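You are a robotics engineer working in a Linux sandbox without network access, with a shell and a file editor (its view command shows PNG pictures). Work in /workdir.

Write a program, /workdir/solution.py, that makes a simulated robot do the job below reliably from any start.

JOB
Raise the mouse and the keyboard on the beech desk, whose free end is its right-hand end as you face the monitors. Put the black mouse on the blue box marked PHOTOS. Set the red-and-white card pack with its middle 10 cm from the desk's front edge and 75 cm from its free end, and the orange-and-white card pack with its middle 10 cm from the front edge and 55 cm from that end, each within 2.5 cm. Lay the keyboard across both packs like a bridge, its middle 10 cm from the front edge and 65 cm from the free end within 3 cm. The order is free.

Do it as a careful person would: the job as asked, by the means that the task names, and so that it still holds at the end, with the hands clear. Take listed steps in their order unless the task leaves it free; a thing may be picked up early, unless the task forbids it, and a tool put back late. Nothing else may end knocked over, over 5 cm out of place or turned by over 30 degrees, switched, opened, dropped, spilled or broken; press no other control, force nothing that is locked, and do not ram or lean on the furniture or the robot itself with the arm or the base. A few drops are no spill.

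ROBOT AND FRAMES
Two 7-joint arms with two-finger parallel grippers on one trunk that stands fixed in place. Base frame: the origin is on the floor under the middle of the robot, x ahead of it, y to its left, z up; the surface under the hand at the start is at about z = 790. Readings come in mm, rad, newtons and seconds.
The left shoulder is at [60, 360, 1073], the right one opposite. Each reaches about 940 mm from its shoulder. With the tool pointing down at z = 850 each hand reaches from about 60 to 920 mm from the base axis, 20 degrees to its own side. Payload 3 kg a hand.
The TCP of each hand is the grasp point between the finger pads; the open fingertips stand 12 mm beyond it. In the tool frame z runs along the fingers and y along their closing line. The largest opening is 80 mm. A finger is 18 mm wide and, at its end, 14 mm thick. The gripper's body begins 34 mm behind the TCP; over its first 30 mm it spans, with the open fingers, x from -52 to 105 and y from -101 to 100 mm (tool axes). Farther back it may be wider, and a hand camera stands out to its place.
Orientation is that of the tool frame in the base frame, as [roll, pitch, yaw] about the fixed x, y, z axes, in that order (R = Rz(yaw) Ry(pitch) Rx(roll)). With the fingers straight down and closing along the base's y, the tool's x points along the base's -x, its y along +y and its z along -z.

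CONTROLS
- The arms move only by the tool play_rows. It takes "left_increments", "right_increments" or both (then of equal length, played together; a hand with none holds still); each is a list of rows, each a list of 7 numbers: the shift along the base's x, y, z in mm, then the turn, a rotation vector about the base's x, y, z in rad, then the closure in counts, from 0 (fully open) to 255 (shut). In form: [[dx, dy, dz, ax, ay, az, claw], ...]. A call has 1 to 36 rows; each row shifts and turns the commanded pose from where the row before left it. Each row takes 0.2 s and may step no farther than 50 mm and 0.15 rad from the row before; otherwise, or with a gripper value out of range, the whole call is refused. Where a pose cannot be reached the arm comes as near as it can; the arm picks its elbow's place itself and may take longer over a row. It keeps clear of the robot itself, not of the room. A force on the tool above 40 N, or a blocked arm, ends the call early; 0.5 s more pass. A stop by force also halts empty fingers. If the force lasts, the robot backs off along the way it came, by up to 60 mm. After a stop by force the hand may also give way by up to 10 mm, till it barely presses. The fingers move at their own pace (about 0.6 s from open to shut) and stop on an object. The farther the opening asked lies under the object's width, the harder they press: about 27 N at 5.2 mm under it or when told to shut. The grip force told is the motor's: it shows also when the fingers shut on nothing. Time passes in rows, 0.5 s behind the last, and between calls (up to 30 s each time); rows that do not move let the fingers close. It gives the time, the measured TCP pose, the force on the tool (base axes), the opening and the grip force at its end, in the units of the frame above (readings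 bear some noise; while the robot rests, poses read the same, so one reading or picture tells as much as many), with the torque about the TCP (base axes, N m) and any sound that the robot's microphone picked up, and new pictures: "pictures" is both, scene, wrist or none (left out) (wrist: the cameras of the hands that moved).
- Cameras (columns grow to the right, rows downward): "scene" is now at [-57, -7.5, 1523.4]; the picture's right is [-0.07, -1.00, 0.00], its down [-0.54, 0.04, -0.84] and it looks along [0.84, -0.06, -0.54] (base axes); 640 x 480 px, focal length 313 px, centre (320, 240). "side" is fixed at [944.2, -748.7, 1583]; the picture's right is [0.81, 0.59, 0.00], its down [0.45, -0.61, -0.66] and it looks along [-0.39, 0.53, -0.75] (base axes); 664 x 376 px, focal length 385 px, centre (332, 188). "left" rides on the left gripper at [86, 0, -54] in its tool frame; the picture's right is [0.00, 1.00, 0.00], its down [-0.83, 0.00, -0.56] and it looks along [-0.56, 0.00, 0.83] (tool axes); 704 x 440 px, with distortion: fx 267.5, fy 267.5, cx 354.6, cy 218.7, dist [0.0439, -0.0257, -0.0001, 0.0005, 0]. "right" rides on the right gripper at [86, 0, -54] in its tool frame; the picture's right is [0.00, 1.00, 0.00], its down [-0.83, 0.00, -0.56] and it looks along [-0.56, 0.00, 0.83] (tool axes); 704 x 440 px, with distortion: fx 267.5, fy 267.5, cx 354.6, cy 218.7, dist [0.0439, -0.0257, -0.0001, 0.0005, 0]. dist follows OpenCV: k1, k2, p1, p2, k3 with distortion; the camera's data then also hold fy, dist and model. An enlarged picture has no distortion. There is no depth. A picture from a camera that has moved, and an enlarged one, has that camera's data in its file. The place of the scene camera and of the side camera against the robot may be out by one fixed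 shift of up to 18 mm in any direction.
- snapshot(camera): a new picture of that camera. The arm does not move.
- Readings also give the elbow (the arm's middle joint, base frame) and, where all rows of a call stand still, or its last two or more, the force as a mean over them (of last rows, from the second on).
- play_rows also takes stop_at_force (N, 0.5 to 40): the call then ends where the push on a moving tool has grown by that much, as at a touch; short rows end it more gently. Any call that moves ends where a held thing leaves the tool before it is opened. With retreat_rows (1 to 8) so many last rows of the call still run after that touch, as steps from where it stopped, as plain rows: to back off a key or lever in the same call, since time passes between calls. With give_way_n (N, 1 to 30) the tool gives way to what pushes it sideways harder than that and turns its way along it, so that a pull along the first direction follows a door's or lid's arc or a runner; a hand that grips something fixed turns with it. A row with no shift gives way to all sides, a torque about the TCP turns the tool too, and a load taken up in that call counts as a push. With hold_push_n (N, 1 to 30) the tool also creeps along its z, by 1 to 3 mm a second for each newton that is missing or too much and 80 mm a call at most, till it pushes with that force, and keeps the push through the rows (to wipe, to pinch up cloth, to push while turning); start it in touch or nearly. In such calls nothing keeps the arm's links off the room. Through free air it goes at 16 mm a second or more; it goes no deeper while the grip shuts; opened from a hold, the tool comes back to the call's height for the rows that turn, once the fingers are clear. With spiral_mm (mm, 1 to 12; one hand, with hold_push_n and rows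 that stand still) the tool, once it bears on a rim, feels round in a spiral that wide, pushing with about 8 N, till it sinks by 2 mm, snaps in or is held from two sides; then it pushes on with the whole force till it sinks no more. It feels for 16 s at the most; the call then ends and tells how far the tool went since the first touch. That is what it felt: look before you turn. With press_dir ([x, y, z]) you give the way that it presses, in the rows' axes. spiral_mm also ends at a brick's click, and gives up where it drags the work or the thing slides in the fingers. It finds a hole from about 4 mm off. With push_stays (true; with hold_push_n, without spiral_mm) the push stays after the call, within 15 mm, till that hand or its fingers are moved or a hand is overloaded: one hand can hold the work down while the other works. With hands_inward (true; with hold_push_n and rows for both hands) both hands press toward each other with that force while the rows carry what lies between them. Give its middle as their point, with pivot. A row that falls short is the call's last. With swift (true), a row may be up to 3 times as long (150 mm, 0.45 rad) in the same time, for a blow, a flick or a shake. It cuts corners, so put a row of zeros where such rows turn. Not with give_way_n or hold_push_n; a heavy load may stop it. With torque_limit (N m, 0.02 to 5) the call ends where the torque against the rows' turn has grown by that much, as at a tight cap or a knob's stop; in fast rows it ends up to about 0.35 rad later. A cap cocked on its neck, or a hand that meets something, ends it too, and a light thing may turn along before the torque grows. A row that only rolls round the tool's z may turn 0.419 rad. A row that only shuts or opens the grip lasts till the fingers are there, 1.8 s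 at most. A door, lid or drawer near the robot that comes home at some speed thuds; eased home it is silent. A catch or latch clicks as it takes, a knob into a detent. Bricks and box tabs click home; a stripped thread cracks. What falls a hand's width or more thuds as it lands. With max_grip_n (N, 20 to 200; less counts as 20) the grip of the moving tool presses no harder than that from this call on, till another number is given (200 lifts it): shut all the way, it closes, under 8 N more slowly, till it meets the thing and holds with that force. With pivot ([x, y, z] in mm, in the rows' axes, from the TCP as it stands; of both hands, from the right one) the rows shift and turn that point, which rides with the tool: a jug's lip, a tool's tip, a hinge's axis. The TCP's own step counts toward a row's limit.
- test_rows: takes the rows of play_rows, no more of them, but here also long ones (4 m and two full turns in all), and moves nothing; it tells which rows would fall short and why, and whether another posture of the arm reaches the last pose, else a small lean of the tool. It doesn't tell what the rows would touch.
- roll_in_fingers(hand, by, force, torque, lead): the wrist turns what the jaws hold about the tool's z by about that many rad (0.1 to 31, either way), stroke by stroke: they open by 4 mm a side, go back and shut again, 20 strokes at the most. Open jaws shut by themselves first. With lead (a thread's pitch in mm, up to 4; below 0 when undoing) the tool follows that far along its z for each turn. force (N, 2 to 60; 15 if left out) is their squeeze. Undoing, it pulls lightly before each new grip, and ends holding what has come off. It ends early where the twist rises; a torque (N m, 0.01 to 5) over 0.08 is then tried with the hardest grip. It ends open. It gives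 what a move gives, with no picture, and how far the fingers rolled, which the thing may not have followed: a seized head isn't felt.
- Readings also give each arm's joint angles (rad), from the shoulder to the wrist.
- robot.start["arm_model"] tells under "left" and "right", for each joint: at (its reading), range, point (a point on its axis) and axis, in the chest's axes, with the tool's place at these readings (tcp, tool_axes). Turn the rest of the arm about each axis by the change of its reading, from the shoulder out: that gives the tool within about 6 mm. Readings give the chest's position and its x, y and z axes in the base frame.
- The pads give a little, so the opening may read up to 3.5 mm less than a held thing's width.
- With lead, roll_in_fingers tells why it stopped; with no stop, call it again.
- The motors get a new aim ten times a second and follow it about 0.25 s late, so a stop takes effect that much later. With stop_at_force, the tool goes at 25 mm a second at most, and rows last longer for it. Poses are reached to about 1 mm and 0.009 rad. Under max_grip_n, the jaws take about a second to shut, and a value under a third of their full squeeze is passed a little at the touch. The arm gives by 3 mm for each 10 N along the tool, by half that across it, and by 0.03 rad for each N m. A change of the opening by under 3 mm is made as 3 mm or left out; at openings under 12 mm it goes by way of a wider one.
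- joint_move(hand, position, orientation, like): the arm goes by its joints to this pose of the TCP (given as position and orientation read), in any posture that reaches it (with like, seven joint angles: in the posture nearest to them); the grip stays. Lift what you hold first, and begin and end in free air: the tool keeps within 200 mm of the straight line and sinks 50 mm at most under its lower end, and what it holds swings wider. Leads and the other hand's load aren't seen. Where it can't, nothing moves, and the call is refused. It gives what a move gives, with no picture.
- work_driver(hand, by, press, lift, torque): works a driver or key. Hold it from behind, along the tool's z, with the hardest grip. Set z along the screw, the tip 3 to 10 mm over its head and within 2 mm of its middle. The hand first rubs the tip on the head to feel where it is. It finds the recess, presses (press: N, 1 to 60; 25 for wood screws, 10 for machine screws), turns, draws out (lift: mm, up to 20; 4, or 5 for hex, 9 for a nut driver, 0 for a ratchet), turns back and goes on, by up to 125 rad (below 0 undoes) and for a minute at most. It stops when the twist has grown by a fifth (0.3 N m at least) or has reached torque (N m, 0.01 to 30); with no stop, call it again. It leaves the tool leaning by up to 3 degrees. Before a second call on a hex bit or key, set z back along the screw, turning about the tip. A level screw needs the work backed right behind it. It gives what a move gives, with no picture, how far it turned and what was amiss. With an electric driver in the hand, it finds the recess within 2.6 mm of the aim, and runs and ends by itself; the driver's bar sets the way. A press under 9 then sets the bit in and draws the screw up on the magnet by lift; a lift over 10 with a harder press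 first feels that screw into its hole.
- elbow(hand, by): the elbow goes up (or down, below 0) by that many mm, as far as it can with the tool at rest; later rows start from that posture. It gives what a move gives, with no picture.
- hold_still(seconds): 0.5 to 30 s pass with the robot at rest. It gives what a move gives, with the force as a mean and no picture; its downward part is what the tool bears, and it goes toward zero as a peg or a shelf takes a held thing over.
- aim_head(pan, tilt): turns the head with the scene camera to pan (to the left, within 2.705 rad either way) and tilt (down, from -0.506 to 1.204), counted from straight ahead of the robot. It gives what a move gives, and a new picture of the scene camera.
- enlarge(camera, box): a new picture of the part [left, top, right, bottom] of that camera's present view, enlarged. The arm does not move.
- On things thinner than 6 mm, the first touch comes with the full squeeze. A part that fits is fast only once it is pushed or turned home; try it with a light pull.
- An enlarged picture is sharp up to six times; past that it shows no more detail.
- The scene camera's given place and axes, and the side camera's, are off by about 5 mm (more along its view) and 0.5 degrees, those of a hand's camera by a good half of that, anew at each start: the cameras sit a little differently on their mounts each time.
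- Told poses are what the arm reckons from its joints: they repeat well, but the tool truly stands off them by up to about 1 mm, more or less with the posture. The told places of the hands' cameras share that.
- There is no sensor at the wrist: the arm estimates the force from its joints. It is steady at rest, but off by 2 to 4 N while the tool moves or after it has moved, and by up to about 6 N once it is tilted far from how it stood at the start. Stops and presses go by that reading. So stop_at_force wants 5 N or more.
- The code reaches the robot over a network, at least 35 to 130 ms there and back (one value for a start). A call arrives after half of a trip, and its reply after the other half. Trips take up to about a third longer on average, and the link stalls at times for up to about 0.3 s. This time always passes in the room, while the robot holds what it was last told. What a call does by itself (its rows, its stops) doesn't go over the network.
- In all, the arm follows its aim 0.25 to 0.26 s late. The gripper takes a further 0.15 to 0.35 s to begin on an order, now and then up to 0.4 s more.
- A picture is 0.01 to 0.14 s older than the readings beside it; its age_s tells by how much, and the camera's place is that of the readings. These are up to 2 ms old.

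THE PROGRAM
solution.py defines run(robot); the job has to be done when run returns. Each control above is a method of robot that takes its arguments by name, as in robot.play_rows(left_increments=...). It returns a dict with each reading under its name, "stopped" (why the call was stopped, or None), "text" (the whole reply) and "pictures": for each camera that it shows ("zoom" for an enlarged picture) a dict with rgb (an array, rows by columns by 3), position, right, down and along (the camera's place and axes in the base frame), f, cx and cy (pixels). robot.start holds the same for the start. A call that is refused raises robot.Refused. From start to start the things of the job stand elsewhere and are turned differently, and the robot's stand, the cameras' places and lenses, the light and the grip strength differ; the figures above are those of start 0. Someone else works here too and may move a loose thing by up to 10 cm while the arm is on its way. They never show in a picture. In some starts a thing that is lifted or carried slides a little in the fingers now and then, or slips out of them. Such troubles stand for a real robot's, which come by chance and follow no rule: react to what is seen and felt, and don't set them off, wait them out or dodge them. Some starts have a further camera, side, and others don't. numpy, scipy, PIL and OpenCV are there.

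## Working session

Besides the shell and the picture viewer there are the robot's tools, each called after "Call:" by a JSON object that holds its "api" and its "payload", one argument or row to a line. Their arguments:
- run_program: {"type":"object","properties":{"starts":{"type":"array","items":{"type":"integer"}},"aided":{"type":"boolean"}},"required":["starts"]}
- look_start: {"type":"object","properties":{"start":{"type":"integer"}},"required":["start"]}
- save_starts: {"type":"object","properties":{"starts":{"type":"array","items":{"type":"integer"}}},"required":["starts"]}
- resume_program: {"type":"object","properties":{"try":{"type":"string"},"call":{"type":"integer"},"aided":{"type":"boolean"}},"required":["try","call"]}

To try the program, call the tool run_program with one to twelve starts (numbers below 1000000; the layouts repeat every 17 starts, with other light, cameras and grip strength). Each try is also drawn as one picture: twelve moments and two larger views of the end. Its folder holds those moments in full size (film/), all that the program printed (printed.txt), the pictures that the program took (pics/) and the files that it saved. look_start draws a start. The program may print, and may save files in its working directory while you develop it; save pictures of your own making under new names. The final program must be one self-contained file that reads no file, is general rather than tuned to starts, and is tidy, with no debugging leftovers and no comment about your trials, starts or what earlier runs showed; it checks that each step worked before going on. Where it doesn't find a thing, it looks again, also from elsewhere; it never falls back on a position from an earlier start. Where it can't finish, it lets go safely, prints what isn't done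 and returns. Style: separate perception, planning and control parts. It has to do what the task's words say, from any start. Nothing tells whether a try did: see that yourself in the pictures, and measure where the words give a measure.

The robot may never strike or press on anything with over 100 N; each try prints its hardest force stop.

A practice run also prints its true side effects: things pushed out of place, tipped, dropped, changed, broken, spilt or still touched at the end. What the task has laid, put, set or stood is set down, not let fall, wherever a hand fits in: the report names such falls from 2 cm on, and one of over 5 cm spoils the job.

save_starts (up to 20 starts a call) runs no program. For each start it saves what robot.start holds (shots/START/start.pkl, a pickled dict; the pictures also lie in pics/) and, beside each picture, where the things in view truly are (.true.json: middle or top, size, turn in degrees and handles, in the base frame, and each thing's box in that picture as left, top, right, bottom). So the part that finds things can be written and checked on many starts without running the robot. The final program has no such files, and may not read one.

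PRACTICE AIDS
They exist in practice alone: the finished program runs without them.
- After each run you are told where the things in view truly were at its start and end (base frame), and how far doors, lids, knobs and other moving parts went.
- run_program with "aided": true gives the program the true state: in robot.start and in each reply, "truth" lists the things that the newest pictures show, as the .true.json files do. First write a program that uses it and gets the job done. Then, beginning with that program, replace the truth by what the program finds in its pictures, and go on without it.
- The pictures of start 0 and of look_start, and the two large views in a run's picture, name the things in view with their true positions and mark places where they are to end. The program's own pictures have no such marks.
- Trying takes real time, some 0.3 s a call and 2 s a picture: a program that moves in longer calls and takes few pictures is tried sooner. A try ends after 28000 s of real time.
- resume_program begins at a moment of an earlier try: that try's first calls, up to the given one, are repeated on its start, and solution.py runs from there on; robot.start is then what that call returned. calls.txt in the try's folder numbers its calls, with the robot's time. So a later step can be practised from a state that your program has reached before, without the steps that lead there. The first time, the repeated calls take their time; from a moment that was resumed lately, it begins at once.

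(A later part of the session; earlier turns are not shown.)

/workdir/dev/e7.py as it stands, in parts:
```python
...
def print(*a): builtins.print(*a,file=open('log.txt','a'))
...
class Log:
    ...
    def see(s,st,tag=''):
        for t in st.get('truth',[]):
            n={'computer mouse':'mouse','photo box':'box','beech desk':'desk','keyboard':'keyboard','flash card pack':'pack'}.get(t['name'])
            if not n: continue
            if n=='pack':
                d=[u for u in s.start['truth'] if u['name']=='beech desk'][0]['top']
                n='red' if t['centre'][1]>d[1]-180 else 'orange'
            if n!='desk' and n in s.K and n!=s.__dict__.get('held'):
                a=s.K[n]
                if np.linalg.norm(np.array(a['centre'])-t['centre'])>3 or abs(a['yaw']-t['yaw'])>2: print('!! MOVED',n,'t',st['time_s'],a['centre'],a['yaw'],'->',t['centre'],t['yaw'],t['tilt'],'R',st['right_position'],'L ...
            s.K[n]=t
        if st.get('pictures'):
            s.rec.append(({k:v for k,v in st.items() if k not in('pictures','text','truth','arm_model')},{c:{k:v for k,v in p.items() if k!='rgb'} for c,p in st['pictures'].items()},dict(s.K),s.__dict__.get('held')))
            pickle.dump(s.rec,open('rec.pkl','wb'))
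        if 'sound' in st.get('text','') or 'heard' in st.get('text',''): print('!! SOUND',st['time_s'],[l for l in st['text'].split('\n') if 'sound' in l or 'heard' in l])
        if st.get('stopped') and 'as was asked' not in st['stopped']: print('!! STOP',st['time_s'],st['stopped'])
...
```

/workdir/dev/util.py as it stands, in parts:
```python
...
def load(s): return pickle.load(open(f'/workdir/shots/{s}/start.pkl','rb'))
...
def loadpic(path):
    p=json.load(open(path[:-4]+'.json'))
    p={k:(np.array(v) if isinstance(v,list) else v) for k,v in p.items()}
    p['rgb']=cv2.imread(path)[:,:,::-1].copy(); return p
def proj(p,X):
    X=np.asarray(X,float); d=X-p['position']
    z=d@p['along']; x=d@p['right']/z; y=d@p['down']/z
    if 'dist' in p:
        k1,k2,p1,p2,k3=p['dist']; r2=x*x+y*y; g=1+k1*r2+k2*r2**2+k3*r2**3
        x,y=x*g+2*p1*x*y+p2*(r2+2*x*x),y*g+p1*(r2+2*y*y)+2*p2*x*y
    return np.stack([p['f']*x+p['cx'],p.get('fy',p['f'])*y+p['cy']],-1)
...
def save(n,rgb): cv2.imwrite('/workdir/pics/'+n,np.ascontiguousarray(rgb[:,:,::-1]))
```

Call:
{"api": "run_program", "payload": {
  "starts": [1,5,6,8,9,10],
  "aided": true
}}

```text
start 1: the program ran to its end; ended at 58 s after 30 calls; force stops 0; side effects: none; picture: runs/010_start1/film.png
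truly, at the start (base frame, mm): computer mouse middle [830.0, -285.0, 810.0], turned -100.0 degrees; photo box middle [613.0, -362.0, 810.0], turned -178.0 degrees; flash card pack middle [620.0, 290.0, 801.0], turned 0.0 degrees; beech desk top [860.0, 170.0, 790.0], turned -90.0 degrees; flash card pack middle [600.0, -260.0, 801.0], turned 0.0 degrees; keyboard middle [770.0, -10.0, 803.0], turned -90.0 degrees; keyboard space key middle [727.0, 80.0, 818.0], slid to -0.0 (shut 0.0, open 2.0); keyboard key x middle [753.0, 145.0, 818.0], slid to -0.0 (shut 0.0, open 2.0); keyboard key c middle [753.0, 125.0, 818.0], slid to -0.0 (shut 0.0, open 2.0); keyboard key y middle [753.0, 164.0, 817.0], slid to -0.0 (shut 0.0, open 2.0); keyboard key v middle [753.0, 106.0, 818.0], slid to -0.0 (shut 0.0, open 2.0); keyboard key b middle [753.0, 86.0, 818.0], slid to -0.0 (shut 0.0, open 2.0); keyboard key n middle [753.0, 67.0, 818.0], slid to -0.0 (shut 0.0, open 2.0); keyboard key m middle [753.0, 47.0, 818.0], slid to -0.0 (shut 0.0, open 2.0); keyboard key s middle [775.0, 152.0, 817.0], slid to -0.0 (shut 0.0, open 2.0); keyboard key d middle [775.0, 132.0, 818.0], slid to -0.0 (shut 0.0, open 2.0)
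truly, at the end (base frame, mm): computer mouse middle [614.0, -361.0, 850.0], turned -88.0 degrees; photo box middle [613.0, -362.0, 810.0], turned -178.0 degrees; flash card pack middle [610.0, 90.0, 801.0], turned 0.0 degrees; beech desk top [860.0, 170.0, 790.0], turned -90.0 degrees; flash card pack middle [609.0, -109.0, 801.0], turned 0.0 degrees; keyboard middle [770.0, -10.0, 803.0], turned -90.0 degrees; keyboard key y middle [753.0, 164.0, 817.0], slid to -0.0 (shut 0.0, open 2.0); keyboard key x middle [753.0, 145.0, 818.0], slid to -0.0 (shut 0.0, open 2.0); keyboard key a middle [775.0, 171.0, 817.0], slid to -0.0 (shut 0.0, open 2.0); keyboard key c middle [753.0, 125.0, 818.0], slid to -0.0 (shut 0.0, open 2.0); keyboard key s middle [775.0, 152.0, 817.0], slid to -0.0 (shut 0.0, open 2.0); keyboard key v middle [753.0, 106.0, 818.0], slid to -0.0 (shut 0.0, open 2.0); keyboard key d middle [775.0, 132.0, 818.0], slid to -0.0 (shut 0.0, open 2.0); keyboard key q middle [798.0, 178.0, 817.0], slid to -0.0 (shut 0.0, open 2.0); keyboard space key middle [727.0, 80.0, 818.0], slid to -0.0 (shut 0.0, open 2.0); keyboard key w middle [798.0, 159.0, 817.0], slid to -0.0 (shut 0.0, open 2.0)
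truly, parts that move: keyboard space key slides from 0 (shut) to 2 (open) mm: -0 at the start, -0 to -0 on the way, -0 at the end; keyboard key x slides from 0 (shut) to 2 (open) mm: -0 at the start, -0 to -0 on the way, -0 at the end; keyboard key c slides from 0 (shut) to 2 (open) mm: -0 at the start, -0 to -0 on the way, -0 at the end; keyboard key y slides from 0 (shut) to 2 (open) mm: -0 at the start, -0 to -0 on the way, -0 at the end; keyboard key v slides from 0 (shut) to 2 (open) mm: -0 at the start, -0 to -0 on the way, -0 at the end; keyboard key b slides from 0 (shut) to 2 (open) mm: -0 at the start, -0 to -0 on the way, -0 at the end; keyboard key n slides from 0 (shut) to 2 (open) mm: -0 at the start, -0 to -0 on the way, -0 at the end; keyboard key m slides from 0 (shut) to 2 (open) mm: -0 at the start, -0 to -0 on the way, -0 at the end

start 5: the program ran to its end; ended at 59 s after 32 calls; force stops 0; side effects: none; picture: runs/010_start5/film.png
truly, at the start (base frame, mm): computer mouse middle [830.0, -185.0, 810.0], turned -100.0 degrees; photo box middle [562.0, -275.0, 810.0], turned -164.0 degrees; flash card pack middle [608.0, 388.0, 801.0], turned 0.0 degrees; beech desk top [860.0, 270.0, 790.0], turned -90.0 degrees; flash card pack middle [622.0, -140.0, 801.0], turned 0.0 degrees; keyboard middle [770.0, 90.0, 803.0], turned -90.0 degrees; keyboard key y middle [753.0, 264.0, 817.0], slid to -0.0 (shut 0.0, open 2.0); keyboard key x middle [753.0, 245.0, 818.0], slid to -0.0 (shut 0.0, open 2.0); keyboard key c middle [753.0, 225.0, 818.0], slid to -0.0 (shut 0.0, open 2.0); keyboard key a middle [775.0, 271.0, 817.0], slid to -0.0 (shut 0.0, open 2.0); keyboard space key middle [727.0, 180.0, 818.0], slid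 to -0.0 (shut 0.0, open 2.0); keyboard key s middle [775.0, 252.0, 817.0], slid to -0.0 (shut 0.0, open 2.0); keyboard key v middle [753.0, 206.0, 818.0], slid to -0.0 (shut 0.0, open 2.0); keyboard key d middle [775.0, 232.0, 818.0], slid to -0.0 (shut 0.0, open 2.0); keyboard key b middle [753.0, 186.0, 818.0], slid to -0.0 (shut 0.0, open 2.0); keyboard key q middle [798.0, 278.0, 817.0], slid to -0.0 (shut 0.0, open 2.0)
truly, at the end (base frame, mm): computer mouse middle [562.0, -275.0, 850.0], turned -74.0 degrees; photo box middle [562.0, -275.0, 810.0], turned -164.0 degrees; flash card pack middle [610.0, 189.0, 801.0], turned 0.0 degrees; beech desk top [860.0, 270.0, 790.0], turned -90.0 degrees; flash card pack middle [610.0, -10.0, 801.0], turned 0.0 degrees; keyboard middle [770.0, 90.0, 803.0], turned -90.0 degrees; keyboard key y middle [753.0, 264.0, 817.0], slid to -0.0 (shut 0.0, open 2.0); keyboard key x middle [753.0, 245.0, 818.0], slid to -0.0 (shut 0.0, open 2.0); keyboard key a middle [775.0, 271.0, 817.0], slid to -0.0 (shut 0.0, open 2.0); keyboard key c middle [753.0, 225.0, 818.0], slid to -0.0 (shut 0.0, open 2.0); keyboard key s middle [775.0, 252.0, 817.0], slid to -0.0 (shut 0.0, open 2.0); keyboard key v middle [753.0, 206.0, 818.0], slid to -0.0 (shut 0.0, open 2.0); keyboard key d middle [775.0, 232.0, 818.0], slid to -0.0 (shut 0.0, open 2.0); keyboard key q middle [798.0, 278.0, 817.0], slid to -0.0 (shut 0.0, open 2.0); keyboard space key middle [727.0, 180.0, 818.0], slid to -0.0 (shut 0.0, open 2.0); keyboard key w middle [798.0, 259.0, 817.0], slid to -0.0 (shut 0.0, open 2.0)
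truly, parts that move: keyboard key y slides from 0 (shut) to 2 (open) mm: -0 at the start, -0 to -0 on the way, -0 at the end; keyboard key x slides from 0 (shut) to 2 (open) mm: -0 at the start, -0 to -0 on the way, -0 at the end; keyboard key c slides from 0 (shut) to 2 (open) mm: -0 at the start, -0 to -0 on the way, -0 at the end; keyboard key a slides from 0 (shut) to 2 (open) mm: -0 at the start, -0 to -0 on the way, -0 at the end; keyboard space key slides from 0 (shut) to 2 (open) mm: -0 at the start, -0 to -0 on the way, -0 at the end; keyboard key s slides from 0 (shut) to 2 (open) mm: -0 at the start, -0 to -0 on the way, -0 at the end; keyboard key v slides from 0 (shut) to 2 (open) mm: -0 at the start, -0 to -0 on the way, -0 at the end; keyboard key d slides from 0 (shut) to 2 (open) mm: -0 at the start, -0 to -0 on the way, -0 at the end

start 6: the program ran to its end; ended at 88 s after 43 calls; force stops 0; side effects: none; picture: runs/010_start6/film.png
truly, at the start (base frame, mm): computer mouse middle [830.0, -185.0, 810.0], turned -100.0 degrees; photo box middle [632.0, -397.0, 810.0], turned -111.0 degrees; flash card pack middle [620.0, 390.0, 801.0], turned 0.0 degrees; beech desk top [860.0, 270.0, 790.0], turned -90.0 degrees; flash card pack middle [585.0, -152.0, 801.0], turned 0.0 degrees; keyboard middle [770.0, 90.0, 803.0], turned -90.0 degrees; keyboard space key middle [727.0, 180.0, 818.0], slid to -0.0 (shut 0.0, open 2.0); keyboard key x middle [753.0, 245.0, 818.0], slid to -0.0 (shut 0.0, open 2.0); keyboard key c middle [753.0, 225.0, 818.0], slid to -0.0 (shut 0.0, open 2.0); keyboard key y middle [753.0, 264.0, 817.0], slid to -0.0 (shut 0.0, open 2.0); keyboard key v middle [753.0, 206.0, 818.0], slid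 to -0.0 (shut 0.0, open 2.0); keyboard key b middle [753.0, 186.0, 818.0], slid to -0.0 (shut 0.0, open 2.0); keyboard key d middle [775.0, 232.0, 818.0], slid to -0.0 (shut 0.0, open 2.0); keyboard key s middle [775.0, 252.0, 817.0], slid to -0.0 (shut 0.0, open 2.0); keyboard key n middle [753.0, 167.0, 818.0], slid to -0.0 (shut 0.0, open 2.0); keyboard key f middle [775.0, 213.0, 818.0], slid to -0.0 (shut 0.0, open 2.0)
truly, at the end (base frame, mm): computer mouse middle [633.0, -396.0, 850.0], turned -21.0 degrees; photo box middle [632.0, -397.0, 810.0], turned -111.0 degrees; flash card pack middle [611.0, 190.0, 801.0], turned -1.0 degrees; beech desk top [860.0, 270.0, 790.0], turned -90.0 degrees; flash card pack middle [610.0, -11.0, 801.0], turned 0.0 degrees; keyboard middle [610.0, 90.0, 823.0], turned -90.0 degrees; keyboard space key middle [567.0, 180.0, 839.0], slid to -0.0 (shut 0.0, open 2.0); keyboard key c middle [593.0, 225.0, 839.0], slid to -0.0 (shut 0.0, open 2.0); keyboard key v middle [593.0, 205.0, 839.0], slid to -0.0 (shut 0.0, open 2.0); keyboard key x middle [593.0, 244.0, 839.0], slid to -0.0 (shut 0.0, open 2.0); keyboard key b middle [593.0, 186.0, 839.0], slid to -0.0 (shut 0.0, open 2.0); keyboard key y middle [593.0, 264.0, 839.0], slid to -0.0 (shut 0.0, open 2.0); keyboard key n middle [593.0, 166.0, 839.0], slid to -0.0 (shut 0.0, open 2.0); keyboard key f middle [615.0, 212.0, 839.0], slid to -0.0 (shut 0.0, open 2.0); keyboard key d middle [615.0, 232.0, 839.0], slid to -0.0 (shut 0.0, open 2.0); keyboard key g middle [615.0, 193.0, 839.0], slid to -0.0 (shut 0.0, open 2.0)
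truly, parts that move: keyboard space key slides from 0 (shut) to 2 (open) mm: -0 at the start, -0 to -0 on the way, -0 at the end; keyboard key x slides from 0 (shut) to 2 (open) mm: -0 at the start, -0 to -0 on the way, -0 at the end; keyboard key c slides from 0 (shut) to 2 (open) mm: -0 at the start, -0 to -0 on the way, -0 at the end; keyboard key y slides from 0 (shut) to 2 (open) mm: -0 at the start, -0 to -0 on the way, -0 at the end; keyboard key v slides from 0 (shut) to 2 (open) mm: -0 at the start, -0 to -0 on the way, -0 at the end; keyboard key b slides from 0 (shut) to 2 (open) mm: -0 at the start, -0 to -0 on the way, -0 at the end; keyboard key d slides from 0 (shut) to 2 (open) mm: -0 at the start, -0 to -0 on the way, -0 at the end; keyboard key s slides from 0 (shut) to 2 (open) mm: -0 at the start, -0 to -0 on the way, -0 at the end

start 8: the program ran to its end; ended at 82 s after 40 calls; force stops 0; side effects: none; picture: runs/010_start8/film.png
truly, at the start (base frame, mm): computer mouse middle [830.0, -285.0, 810.0], turned -100.0 degrees; photo box middle [652.0, -428.0, 810.0], turned -104.0 degrees; flash card pack middle [610.0, 309.0, 801.0], turned 0.0 degrees; beech desk top [860.0, 170.0, 790.0], turned -90.0 degrees; flash card pack middle [639.0, -247.0, 801.0], turned 0.0 degrees; keyboard middle [770.0, -10.0, 803.0], turned -90.0 degrees; keyboard key y middle [753.0, 164.0, 817.0], slid to -0.0 (shut 0.0, open 2.0); keyboard key x middle [753.0, 145.0, 818.0], slid to -0.0 (shut 0.0, open 2.0); keyboard key c middle [753.0, 125.0, 818.0], slid to -0.0 (shut 0.0, open 2.0); keyboard key a middle [775.0, 171.0, 817.0], slid to -0.0 (shut 0.0, open 2.0); keyboard key s middle [775.0, 152.0, 817.0], slid to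 -0.0 (shut 0.0, open 2.0); keyboard key v middle [753.0, 106.0, 818.0], slid to -0.0 (shut 0.0, open 2.0); keyboard space key middle [727.0, 80.0, 818.0], slid to -0.0 (shut 0.0, open 2.0); keyboard key d middle [775.0, 132.0, 818.0], slid to -0.0 (shut 0.0, open 2.0); keyboard key q middle [798.0, 178.0, 817.0], slid to -0.0 (shut 0.0, open 2.0); keyboard key b middle [753.0, 86.0, 818.0], slid to -0.0 (shut 0.0, open 2.0)
truly, at the end (base frame, mm): computer mouse middle [651.0, -429.0, 850.0], turned -14.0 degrees; photo box middle [652.0, -428.0, 810.0], turned -104.0 degrees; flash card pack middle [609.0, 89.0, 801.0], turned 0.0 degrees; beech desk top [860.0, 170.0, 790.0], turned -90.0 degrees; flash card pack middle [611.0, -110.0, 801.0], turned 0.0 degrees; keyboard middle [610.0, -9.0, 823.0], turned -90.0 degrees; keyboard key y middle [593.0, 165.0, 839.0], slid to -0.0 (shut 0.0, open 2.0); keyboard key a middle [615.0, 172.0, 839.0], slid to -0.0 (shut 0.0, open 2.0); keyboard key x middle [593.0, 145.0, 839.0], slid to -0.0 (shut 0.0, open 2.0); keyboard key s middle [615.0, 152.0, 839.0], slid to -0.0 (shut 0.0, open 2.0); keyboard key q middle [638.0, 179.0, 839.0], slid to -0.0 (shut 0.0, open 2.0); keyboard key c middle [593.0, 126.0, 839.0], slid to -0.0 (shut 0.0, open 2.0); keyboard key w middle [638.0, 159.0, 839.0], slid to -0.0 (shut 0.0, open 2.0); keyboard key d middle [615.0, 133.0, 839.0], slid to -0.0 (shut 0.0, open 2.0); keyboard key one middle [660.0, 186.0, 839.0], slid to -0.0 (shut 0.0, open 2.0); keyboard key v middle [593.0, 106.0, 839.0], slid to -0.0 (shut 0.0, open 2.0)
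truly, parts that move: keyboard key y slides from 0 (shut) to 2 (open) mm: -0 at the start, -0 to -0 on the way, -0 at the end; keyboard key x slides from 0 (shut) to 2 (open) mm: -0 at the start, -0 to -0 on the way, -0 at the end; keyboard key c slides from 0 (shut) to 2 (open) mm: -0 at the start, -0 to -0 on the way, -0 at the end; keyboard key a slides from 0 (shut) to 2 (open) mm: -0 at the start, -0 to -0 on the way, -0 at the end; keyboard key s slides from 0 (shut) to 2 (open) mm: -0 at the start, -0 to -0 on the way, -0 at the end; keyboard key v slides from 0 (shut) to 2 (open) mm: -0 at the start, -0 to -0 on the way, -0 at the end; keyboard space key slides from 0 (shut) to 2 (open) mm: -0 at the start, -0 to -0 on the way, -0 at the end; keyboard key d slides from 0 (shut) to 2 (open) mm: -0 at the start, -0 to -0 on the way, -0 at the end

start 9: the program ran to its end; ended at 83 s after 40 calls; force stops 0; side effects: none; picture: runs/010_start9/film.png
truly, at the start (base frame, mm): computer mouse middle [830.0, -285.0, 810.0], turned -100.0 degrees; photo box middle [683.0, -592.0, 810.0], turned -81.0 degrees; flash card pack middle [621.0, 273.0, 801.0], turned 0.0 degrees; beech desk top [860.0, 170.0, 790.0], turned -90.0 degrees; flash card pack middle [608.0, -243.0, 801.0], turned 0.0 degrees; keyboard middle [785.0, -9.0, 803.0], turned -90.0 degrees; keyboard minus key middle [751.0, -184.0, 820.0], slid to -0.0 (shut 0.0, open 2.0); audio lead middle [776.0, -351.0, 792.0]; keyboard right key middle [779.0, -184.0, 820.0], slid to -0.0 (shut 0.0, open 2.0); keyboard plus key middle [751.0, -144.0, 820.0], slid to -0.0 (shut 0.0, open 2.0); keyboard down key middle [807.0, -184.0, 820.0], slid to -0.0 (shut 0.0, open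 2.0); keyboard left key middle [779.0, -144.0, 820.0], slid to -0.0 (shut 0.0, open 2.0); keyboard space key middle [742.0, 81.0, 818.0], slid to -0.0 (shut 0.0, open 2.0); keyboard up key middle [807.0, -144.0, 820.0], slid to -0.0 (shut 0.0, open 2.0); keyboard end key middle [835.0, -184.0, 820.0], slid to -0.0 (shut 0.0, open 2.0); keyboard key c middle [767.0, 126.0, 818.0], slid to -0.0 (shut 0.0, open 2.0)
truly, at the end (base frame, mm): computer mouse middle [682.0, -592.0, 850.0], turned -172.0 degrees; photo box middle [683.0, -592.0, 810.0], turned -81.0 degrees; flash card pack middle [610.0, 90.0, 801.0], turned 0.0 degrees; beech desk top [860.0, 170.0, 790.0], turned -90.0 degrees; flash card pack middle [610.0, -109.0, 801.0], turned 0.0 degrees; keyboard middle [612.0, -11.0, 823.0], turned -90.0 degrees; keyboard key y middle [595.0, 163.0, 839.0], slid to -0.0 (shut 0.0, open 2.0); keyboard key a middle [617.0, 170.0, 839.0], slid to -0.0 (shut 0.0, open 2.0); keyboard key x middle [595.0, 144.0, 839.0], slid to -0.0 (shut 0.0, open 2.0); keyboard key s middle [617.0, 151.0, 839.0], slid to -0.0 (shut 0.0, open 2.0); keyboard key q middle [640.0, 177.0, 839.0], slid to -0.0 (shut 0.0, open 2.0); keyboard key c middle [595.0, 124.0, 839.0], slid to -0.0 (shut 0.0, open 2.0); keyboard key w middle [640.0, 158.0, 839.0], slid to -0.0 (shut 0.0, open 2.0); keyboard key d middle [617.0, 131.0, 839.0], slid to -0.0 (shut 0.0, open 2.0); keyboard key one middle [663.0, 184.0, 839.0], slid to -0.0 (shut 0.0, open 2.0); keyboard key v middle [595.0, 105.0, 839.0], slid to -0.0 (shut 0.0, open 2.0)
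truly, parts that move: keyboard minus key slides from 0 (shut) to 2 (open) mm: -0 at the start, -0 to -0 on the way, -0 at the end; keyboard right key slides from 0 (shut) to 2 (open) mm: -0 at the start, -0 to -0 on the way, -0 at the end; keyboard plus key slides from 0 (shut) to 2 (open) mm: -0 at the start, -0 to -0 on the way, -0 at the end; keyboard down key slides from 0 (shut) to 2 (open) mm: -0 at the start, -0 to -0 on the way, -0 at the end; keyboard left key slides from 0 (shut) to 2 (open) mm: -0 at the start, -0 to -0 on the way, -0 at the end; keyboard space key slides from 0 (shut) to 2 (open) mm: -0 at the start, -0 to -0 on the way, -0 at the end; keyboard up key slides from 0 (shut) to 2 (open) mm: -0 at the start, -0 to -0 on the way, -0 at the end; keyboard end key slides from 0 (shut) to 2 (open) mm: -0 at the start, -0 to -0 on the way, -0 at the end

start 10: the program ran to its end; ended at 89 s after 43 calls; force stops 0; side effects: none; picture: runs/010_start10/film.png
truly, at the start (base frame, mm): computer mouse middle [830.0, -185.0, 810.0], turned -100.0 degrees; photo box middle [684.0, -451.0, 810.0], turned 73.0 degrees; flash card pack middle [620.0, 390.0, 801.0], turned 0.0 degrees; beech desk top [860.0, 270.0, 790.0], turned -90.0 degrees; flash card pack middle [605.0, -175.0, 801.0], turned 0.0 degrees; keyboard middle [770.0, 90.0, 803.0], turned -90.0 degrees; keyboard space key middle [727.0, 180.0, 818.0], slid to -0.0 (shut 0.0, open 2.0); keyboard key n middle [753.0, 167.0, 818.0], slid to -0.0 (shut 0.0, open 2.0); keyboard key b middle [753.0, 186.0, 818.0], slid to -0.0 (shut 0.0, open 2.0); keyboard key m middle [753.0, 147.0, 818.0], slid to -0.0 (shut 0.0, open 2.0); keyboard key v middle [753.0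, 206.0, 818.0], slid to -0.0 (shut 0.0, open 2.0); keyboard key c middle [753.0, 225.0, 818.0], slid to -0.0 (shut 0.0, open 2.0); keyboard key x middle [753.0, 245.0, 818.0], slid to -0.0 (shut 0.0, open 2.0); keyboard key y middle [753.0, 264.0, 817.0], slid to -0.0 (shut 0.0, open 2.0); keyboard key h middle [775.0, 174.0, 818.0], slid to -0.0 (shut 0.0, open 2.0); keyboard key j middle [775.0, 154.0, 818.0], slid to -0.0 (shut 0.0, open 2.0)
truly, at the end (base frame, mm): computer mouse middle [684.0, -451.0, 850.0], turned -17.0 degrees; photo box middle [684.0, -451.0, 810.0], turned 73.0 degrees; flash card pack middle [610.0, 190.0, 801.0], turned 0.0 degrees; beech desk top [860.0, 270.0, 790.0], turned -90.0 degrees; flash card pack middle [611.0, -9.0, 801.0], turned 0.0 degrees; keyboard middle [611.0, 90.0, 823.0], turned -90.0 degrees; keyboard space key middle [568.0, 180.0, 839.0], slid to -0.0 (shut 0.0, open 2.0); keyboard key c middle [594.0, 225.0, 839.0], slid to -0.0 (shut 0.0, open 2.0); keyboard key v middle [594.0, 206.0, 839.0], slid to -0.0 (shut 0.0, open 2.0); keyboard key x middle [594.0, 245.0, 839.0], slid to -0.0 (shut 0.0, open 2.0); keyboard key b middle [594.0, 186.0, 839.0], slid to -0.0 (shut 0.0, open 2.0); keyboard key y middle [594.0, 264.0, 839.0], slid to -0.0 (shut 0.0, open 2.0); keyboard key n middle [594.0, 167.0, 839.0], slid to -0.0 (shut 0.0, open 2.0); keyboard key f middle [616.0, 213.0, 839.0], slid to -0.0 (shut 0.0, open 2.0); keyboard key d middle [616.0, 232.0, 839.0], slid to -0.0 (shut 0.0, open 2.0); keyboard key g middle [616.0, 193.0, 839.0], slid to -0.0 (shut 0.0, open 2.0)
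truly, parts that move: keyboard space key slides from 0 (shut) to 2 (open) mm: -0 at the start, -0 to -0 on the way, -0 at the end; keyboard key n slides from 0 (shut) to 2 (open) mm: -0 at the start, -0 to -0 on the way, -0 at the end; keyboard key b slides from 0 (shut) to 2 (open) mm: -0 at the start, -0 to -0 on the way, -0 at the end; keyboard key m slides from 0 (shut) to 2 (open) mm: -0 at the start, -0 to -0 on the way, -0 at the end; keyboard key v slides from 0 (shut) to 2 (open) mm: -0 at the start, -0 to -0 on the way, -0 at the end; keyboard key c slides from 0 (shut) to 2 (open) mm: -0 at the start, -0 to -0 on the way, -0 at the end; keyboard key x slides from 0 (shut) to 2 (open) mm: -0 at the start, -0 to -0 on the way, -0 at the end; keyboard key y slides from 0 (shut) to 2 (open) mm: -0 at the start, -0 to -0 on the way, -0 at the end
```

```bash
cd /workdir/runs; for d in 010_*; do echo == $d; grep -E "^(!!|## END)|carried|kb carry" $d/log.txt | sed 's/array//g' | cut -c1-190; done
```

```text
== 010_start1
## orange carried 13.3 [-0.2 -0.9  3.4] 0.0 0 63.8
## red carried 33.6 [-0.2 -0.6  4.3] 0.0 0 63.8
## mouse carried 53.0 [ 0.1 -0.5  0.6] -87.0 1 65.0
== 010_start10
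!! MOVED orange t 6.3 [605.0, -175.0, 801.0] 0.0 -> [586.0, -229.0, 801.0] -1.0 0 R [605.0, -175.4, 850.3] L [539.9, 220.0, 1100.0]
!! late move
!! MOVED orange t 7.5 [586.0, -229.0, 801.0] -1.0 -> [581.0, -246.0, 801.0] -1.0 0 R [586.2, -229.3, 914.2] L [540.3, 220.0, 1099.8]
## orange carried 17.3 [ 0.  -0.9  3.6] 0.0 0 64.0
## red carried 37.5 [-0.5 -0.4  4.9] 0.0 0 64.0
## mouse carried 58.1 [-0.3  0.8  0.3] -17.0 1 65.1
## kb carry 80.9 [610.3, 319.8, 841.0] [611.5, -140.3, 840.1] [0.17, 27.06, -4.48] [0.65, -25.48, -4.73] [611.0, 90.0, 834.0] -90.0 1 [821.0, 848.0]
## END {'red': (([100., 750.]), 801.0, 0), 'orange': (([101., 551.]), 801.0, 0), 'keyboard': (([101., 650.]), 823.0, 0), 'mouse': (([174., 109.]), 850.0, 0), 'box': (([174., 109.]), 810.0, 0
== 010_start5
## orange carried 12.5 [-0.1  0.4  4.2] 0.0 0 63.5
!! MOVED red t 25.0 [608.0, 388.0, 801.0] 0.0 -> [564.0, 417.0, 801.0] 3.0 0 R [629.0, -160.1, 960.8] L [608.2, 388.6, 849.7]
!! late move
## red carried 34.8 [0.3 0.8 5. ] 0.0 1 63.5
## mouse carried 54.0 [-0.5  0.3 -0.6] -74.0 0 65.1
== 010_start6
## orange carried 13.0 [0.1 0.4 5.2] 0.0 0 63.8
!! MOVED red t 25.5 [620.0, 390.0, 801.0] 0.0 -> [621.0, 345.0, 801.0] 0.0 0 R [629.7, -160.1, 959.5] L [620.0, 388.9, 850.1]
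!! late move
!! MOVED red t 26.8 [621.0, 345.0, 801.0] 0.0 -> [621.0, 311.0, 801.0] 0.0 0 R [629.8, -160.0, 959.3] L [620.9, 345.6, 915.4]
## red carried 35.7 [-0.4 -0.7  3.7] -1.0 0 63.8
## mouse carried 56.1 [-0.5 -1.   0. ] -21.0 0 65.0
## kb carry 79.9 [610.0, 319.6, 842.8] [610.8, -140.7, 839.3] [1.52, 24.94, -5.85] [-0.24, -26.62, -4.77] [611.0, 90.0, 835.0] -90.0 1 [823.0, 847.0]
## END {'red': (([101., 750.]), 801.0, 0), 'orange': (([100., 549.]), 801.0, 0), 'keyboard': (([100., 650.]), 823.0, 0), 'mouse': (([123., 164.]), 850.0, 0), 'box': (([122., 163.]), 810.0, 0
== 010_start8
## orange carried 13.0 [-0.6  0.9  5.1] 0.0 1 63.7
## red carried 32.6 [-0.2  0.6  4.2] 0.0 0 63.7
## mouse carried 51.6 [-0.3 -0.2 -0.5] -14.0 0 65.2
## kb carry 74.5 [610.5, 221.3, 839.7] [610.5, -239.0, 843.3] [-0.06, 26.37, -6.25] [1.01, -28.03, -4.99] [611.0, -9.0, 836.0] -90.0 1 [823.0, 850.0]
## END {'red': (([ 99., 749.]), 801.0, 0), 'orange': (([101., 550.]), 801.0, 0), 'keyboard': (([100., 651.]), 823.0, 0), 'mouse': (([141., 231.]), 850.0, 0), 'box': (([142., 232.]), 810.0, 0
== 010_start9
## orange carried 12.1 [-0.5 -0.5  4.8] 0.0 0 63.9
## red carried 31.6 [-0.4 -0.1  5. ] 0.0 0 63.9
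## mouse carried 51.3 [ 0.1  0.6 -0.7] -172.0 0 65.1
## kb carry 75.2 [611.6, 219.0, 840.4] [612.7, -240.3, 842.1] [2.36, 27.19, -5.83] [1.55, -27.17, -4.98] [612.0, -11.0, 836.0] -90.0 1 [822.0, 849.0]
## END {'red': (([100., 750.]), 801.0, 0), 'orange': (([100., 551.]), 801.0, 0), 'keyboard': (([102., 649.]), 823.0, 0), 'mouse': (([172.,  68.]), 850.0, 0), 'box': (([173.,  68.]), 810.0, 0
```

```bash
cd /workdir/dev
cat > data.py <<'E'
from util import *
import os
def dataset(pattern='/workdir/runs/0[01][09]_start*'):
    out=[]
    for d in sorted(glob.glob(pattern)):
        if not os.path.exists(d+'/rec.pkl'): continue
        rec=pickle.load(open(d+'/rec.pkl','rb'))
        files={c:sorted(glob.glob(f'{d}/pics/*_{c}.png')) for c in('left','right','scene')}
        idx={c:0 for c in files}
        for i,(st,pics,K,held) in enumerate(rec):
            for c,p in pics.items():
                if c not in files: continue
                f=files[c][idx[c]]; idx[c]+=1
                assert np.allclose(json.load(open(f[:-4]+'.json'))['position'],p['position'],atol=.2),(f,)
                K=dict(K)
                if '009_' in d and st['time_s']>31: K.pop('red');K.pop('orange')
                out.append(dict(run=d.split('/')[-1],i=i,cam=c,file=f,st=st,K=K,held=held))
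    return out
def frame(t):
    a=np.radians(t['yaw']); return np.array(t['centre'],float),np.array([[np.cos(a),-np.sin(a),0],[np.sin(a),np.cos(a),0],[0,0,1]])
E
python3 - <<'E'
from data import *
D=dataset(); print(len(D))
W=900
canvas=np.full((W,2*W,3),255,np.uint8)
col={'desk':(0,160,0),'orange':(255,120,0),'red':(200,0,60),'box':(0,0,255),'keyboard':(0,0,0),'mouse':(130,0,200),'near':(0,200,220)}
rng=np.random.default_rng(0); pts=[]
for d in D:
    if d['cam']=='scene' or d['held'] or d['st'][d['cam']+'_position'][2]<900 or d['st']['time_s']>45: continue
    p=loadpic(d['file']); im=np.log(cv2.GaussianBlur(p['rgb'].astype(np.float32),(0,0),1)+6)
    def samp(X):
        uv=np.round(proj(p,X)).astype(int); z=(X-p['position'])@p['along']
        ok=(uv[:,0]>0)&(uv[:,0]<704)&(uv[:,1]>0)&(uv[:,1]<295)&(z>0.55*np.linalg.norm(X-p['position'],axis=1))
        v=im[uv[ok,1],uv[ok,0]]; return np.c_[v[:,0]-v[:,1],v[:,1]-v[:,2],v.max(1)]
    dk=d['K']['desk']['top']; X=np.c_[dk[0]-350+rng.uniform(10,170,3000),dk[1]-830+rng.uniform(10,1200,3000),np.full(3000,790)]
    ref=np.median(samp(X),0)
    if d['i']==1: print(d['run'],d['cam'],ref.round(2))
    X=np.c_[dk[0]-350+rng.uniform(10,400,6000),dk[1]-830+rng.uniform(10,1200,6000),np.full(6000,790)]
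    keep=np.ones(len(X),bool); near=~keep
    for n in('orange','red','box','keyboard','mouse'):
        if n not in d['K']: continue
        t=d['K'][n]; c,R=frame(t); s=np.array(t['size'])/2
        C=c+np.array([[i,j,k] for i in(-1,1) for j in(-1,1) for k in(-1,1.9 if n=='keyboard' else 1)])*s@R.T
        C=p['position']+(C-p['position'])*((790-p['position'][2])/(C[:,2:]-p['position'][2])); h=cv2.convexHull(C[:,:2].astype(np.float32))
        dist=np.array([-cv2.pointPolygonTest(h,(float(a),float(b)),True) for a,b,_ in X]); keep&=dist>7; near|=dist<14
        q=rng.uniform(-1,1,(60,3))*(s-6)*(0.7 if n=='mouse' else 1); q[:,2]=s[2]*(0.6 if n=='mouse' else 1)
        pts+=[(n,v-ref) for v in samp(c+q@R.T)]
    keep&=~((X[:,0]>dk[0]-350+230)&((X[:,1]<dk[1]-830+400)|(X[:,1]>dk[1]+50)))
    pts+=[('desk',v-ref) for v in samp(X[keep&~near])[:150]]+[('near',v-ref) for v in samp(X[keep&near])[:60]]
rng.shuffle(pts)
for n,v in pts:
    cv2.circle(canvas,(int(450+v[0]*350),int(300-v[1]*350)),1,col[n],-1)
    cv2.circle(canvas,(int(1350+v[0]*350),int(300-v[2]*250)),1,col[n],-1)
for k in np.arange(-1.2,1.3,.2):
    for o in(450,1350): cv2.putText(canvas,'%.1f'%k,(int(o+k*350)-10,890),0,.4,(0,0,0)); cv2.line(canvas,(int(o+k*350),870),(int(o+k*350),878),(0,0,0))
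for k in np.arange(-2.2,1,.2):
    cv2.putText(canvas,'%.1f'%k,(0,int(300-k*350)),0,.4,(0,0,0)); cv2.putText(canvas,'%.1f'%k,(900,int(300-k*250)),0,.4,(0,0,0))
save('a.png',canvas)
E
```

```text
Traceback (most recent call last):
  File "<stdin>", line 2, in <module>
  File "/workdir/dev/data.py", line 16, in dataset
    if '009_' in d and st['time_s']>31: K.pop('red');K.pop('orange')
                                        ~~~~~^^^^^^^
KeyError: 'red'
```

View /workdir/pics/a.png

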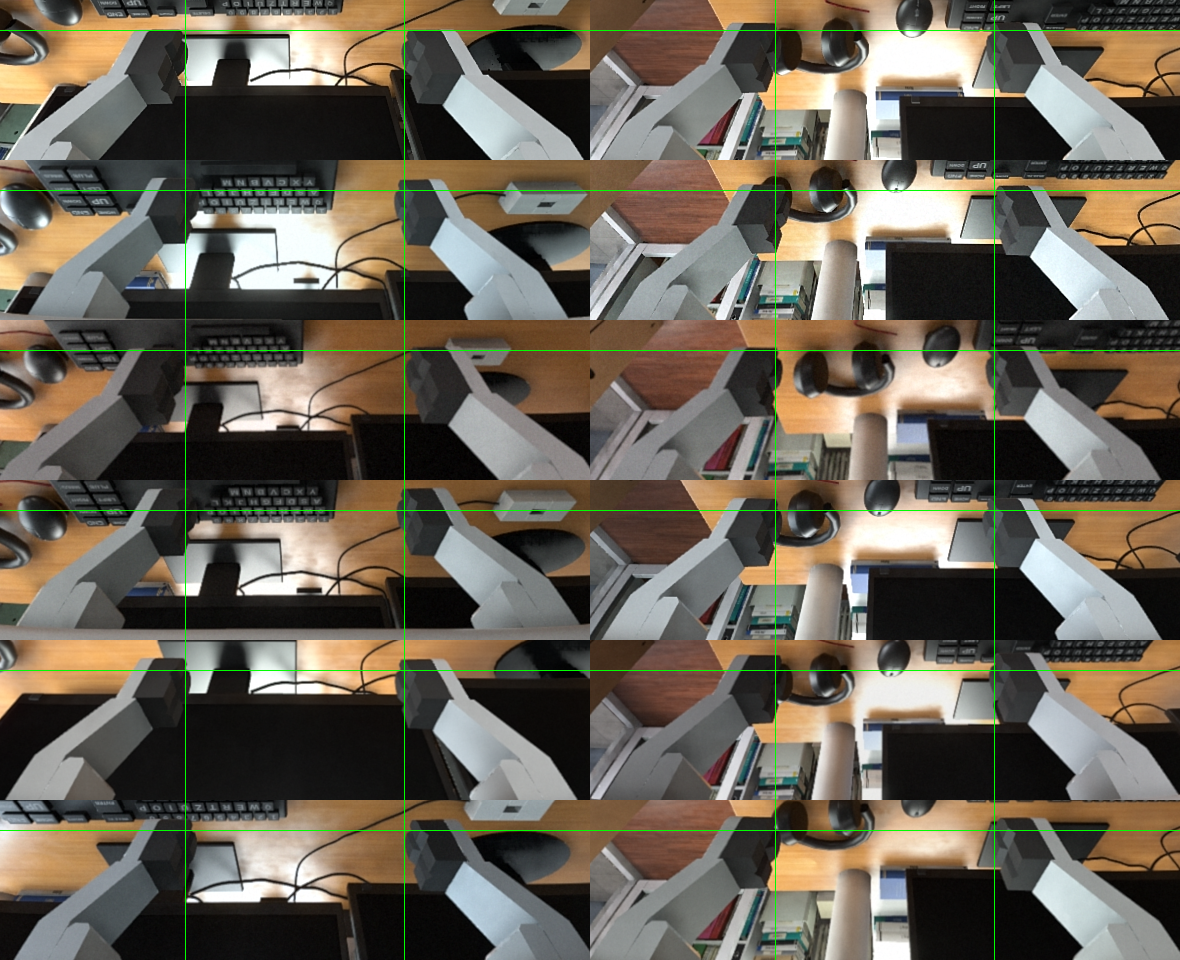

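```bash
cd /workdir/dev; sed -i "s/K.pop('red');K.pop('orange')/K.pop('red',0);K.pop('orange',0)/" data.py; cat > colours.py <<'E'
from data import *
D=dataset(); print(len(D))
W=700
canvas=np.full((W,1400,3),255,np.uint8)
col={'desk':(0,160,0),'orange':(255,120,0),'red':(200,0,60),'box':(0,0,255),'keyboard':(0,0,0),'mouse':(130,0,200),'near':(0,200,220)}
rng=np.random.default_rng(0); pts=[]
for d in D:
    if d['cam']=='scene' or d['held'] or d['st'][d['cam']+'_position'][2]<900 or d['st']['time_s']>45 or len(d['K'])<6: continue
    p=loadpic(d['file']); im=np.log(cv2.GaussianBlur(p['rgb'].astype(np.float32),(0,0),1)+10)
    def samp(X):
        uv=np.round(proj(p,X)).astype(int); z=(X-p['position'])@p['along']
        ok=(uv[:,0]>0)&(uv[:,0]<704)&(uv[:,1]>0)&(uv[:,1]<295)&(z>0.55*np.linalg.norm(X-p['position'],axis=1))
        v=im[uv[ok,1],uv[ok,0]]; return np.c_[v[:,0]-v[:,1],v[:,1]-v[:,2],v.max(1)]
    dk=d['K']['desk']['top']; X=np.c_[dk[0]-350+rng.uniform(10,170,3000),dk[1]-830+rng.uniform(10,1200,3000),np.full(3000,790)]
    ref=np.median(samp(X),0)
    if d['i']==1: print(d['run'][4:],d['cam'],ref.round(2),end='; ')
    X=np.c_[dk[0]-350+rng.uniform(10,400,4000),dk[1]-830+rng.uniform(10,1200,4000),np.full(4000,790)]
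    keep=np.ones(len(X),bool); near=~keep
    for n in('orange','red','box','keyboard','mouse'):
        t=d['K'][n]; c,R=frame(t); s=np.array(t['size'])/2
        C=c+np.array([[i,j,k] for i in(-1,1) for j in(-1,1) for k in(-1,1.9 if n=='keyboard' else 1)])*s@R.T
        C=p['position']+(C-p['position'])*((790-p['position'][2])/(C[:,2:]-p['position'][2])); h=cv2.convexHull(C[:,:2].astype(np.float32))
        dist=np.array([-cv2.pointPolygonTest(h,(float(a),float(b)),True) for a,b,_ in X]); keep&=dist>7; near|=dist<14
        q=rng.uniform(-1,1,(60,3))*(s-6)*(0.7 if n=='mouse' else 1); q[:,2]=s[2]*(0.6 if n=='mouse' else 1)
        pts+=[(n,v-ref) for v in samp(c+q@R.T)]
    keep&=~((X[:,0]>dk[0]-350+230)&((X[:,1]<dk[1]-830+400)|(X[:,1]>dk[1]+50)))
    pts+=[('desk',v-ref) for v in samp(X[keep&~near])[:150]]+[('near',v-ref) for v in samp(X[keep&near])[:60]]
rng.shuffle(pts)
for n,v in pts:
    cv2.circle(canvas,(int(350+v[0]*300),int(170-v[1]*330)),1,col[n],-1)
    cv2.circle(canvas,(int(1050+v[0]*300),int(170-v[2]*230)),1,col[n],-1)
for k in np.arange(-1.,1.1,.2):
    for o in(350,1050): cv2.putText(canvas,'%.1f'%k,(int(o+k*300)-10,695),0,.4,(0,0,0)); cv2.line(canvas,(int(o+k*300),675),(int(o+k*300),683),(0,0,0))
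for k in np.arange(-2.2,1,.2):
    cv2.putText(canvas,'%.1f'%k,(0,int(170-k*330)),0,.4,(0,0,0)); cv2.putText(canvas,'%.1f'%k,(700,int(170-k*230)),0,.4,(0,0,0))
save('col.png',canvas)
E
python3 colours.py
```

```text
384
start2 right [0.35 0.44 4.98]; start2 left [0.35 0.41 4.98]; start3 right [0.29 0.42 5.16]; start3 left [0.3  0.42 5.06]; start4 right [0.33 0.47 5.08]; start4 left [0.31 0.42 5.03]; start7 right [0.35 0.46 5.15]; start7 left [0.34 0.43 5.07]; start1 right [0.27 0.43 5.22]; start1 left [0.24 0.38 5.22]; start10 right [0.34 0.45 5.  ]; start10 left [0.36 0.41 5.04]; start5 right [0.3  0.45 5.13]; start5 left [0.26 0.36 5.07]; start6 right [0.33 0.48 4.94]; start6 left [0.32 0.44 5.04]; start8 right [0.33 0.41 4.78]; start8 left [0.32 0.39 4.92]; start9 right [0.28 0.44 5.09]; start9 left [0.31 0.41 4.98]; /workdir/dev/colours.py:11: RuntimeWarning: invalid value encountered in cast
  uv=np.round(proj(p,X)).astype(int); z=(X-p['position'])@p['along']
numpy/_core/fromnumeric.py:3860: RuntimeWarning: Mean of empty slice.
  return _methods._mean(a, axis=axis, dtype=dtype,
numpy/_core/_methods.py:136: RuntimeWarning: invalid value encountered in divide
  ret = um.true_divide(
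Traceback (most recent call last):
  File "/workdir/dev/colours.py", line 30, in <module>
    cv2.circle(canvas,(int(350+v[0]*300),int(170-v[1]*330)),1,col[n],-1)
                       ~~~^^^^^^^^^^^^^^
ValueError: cannot convert float NaN to integer
```

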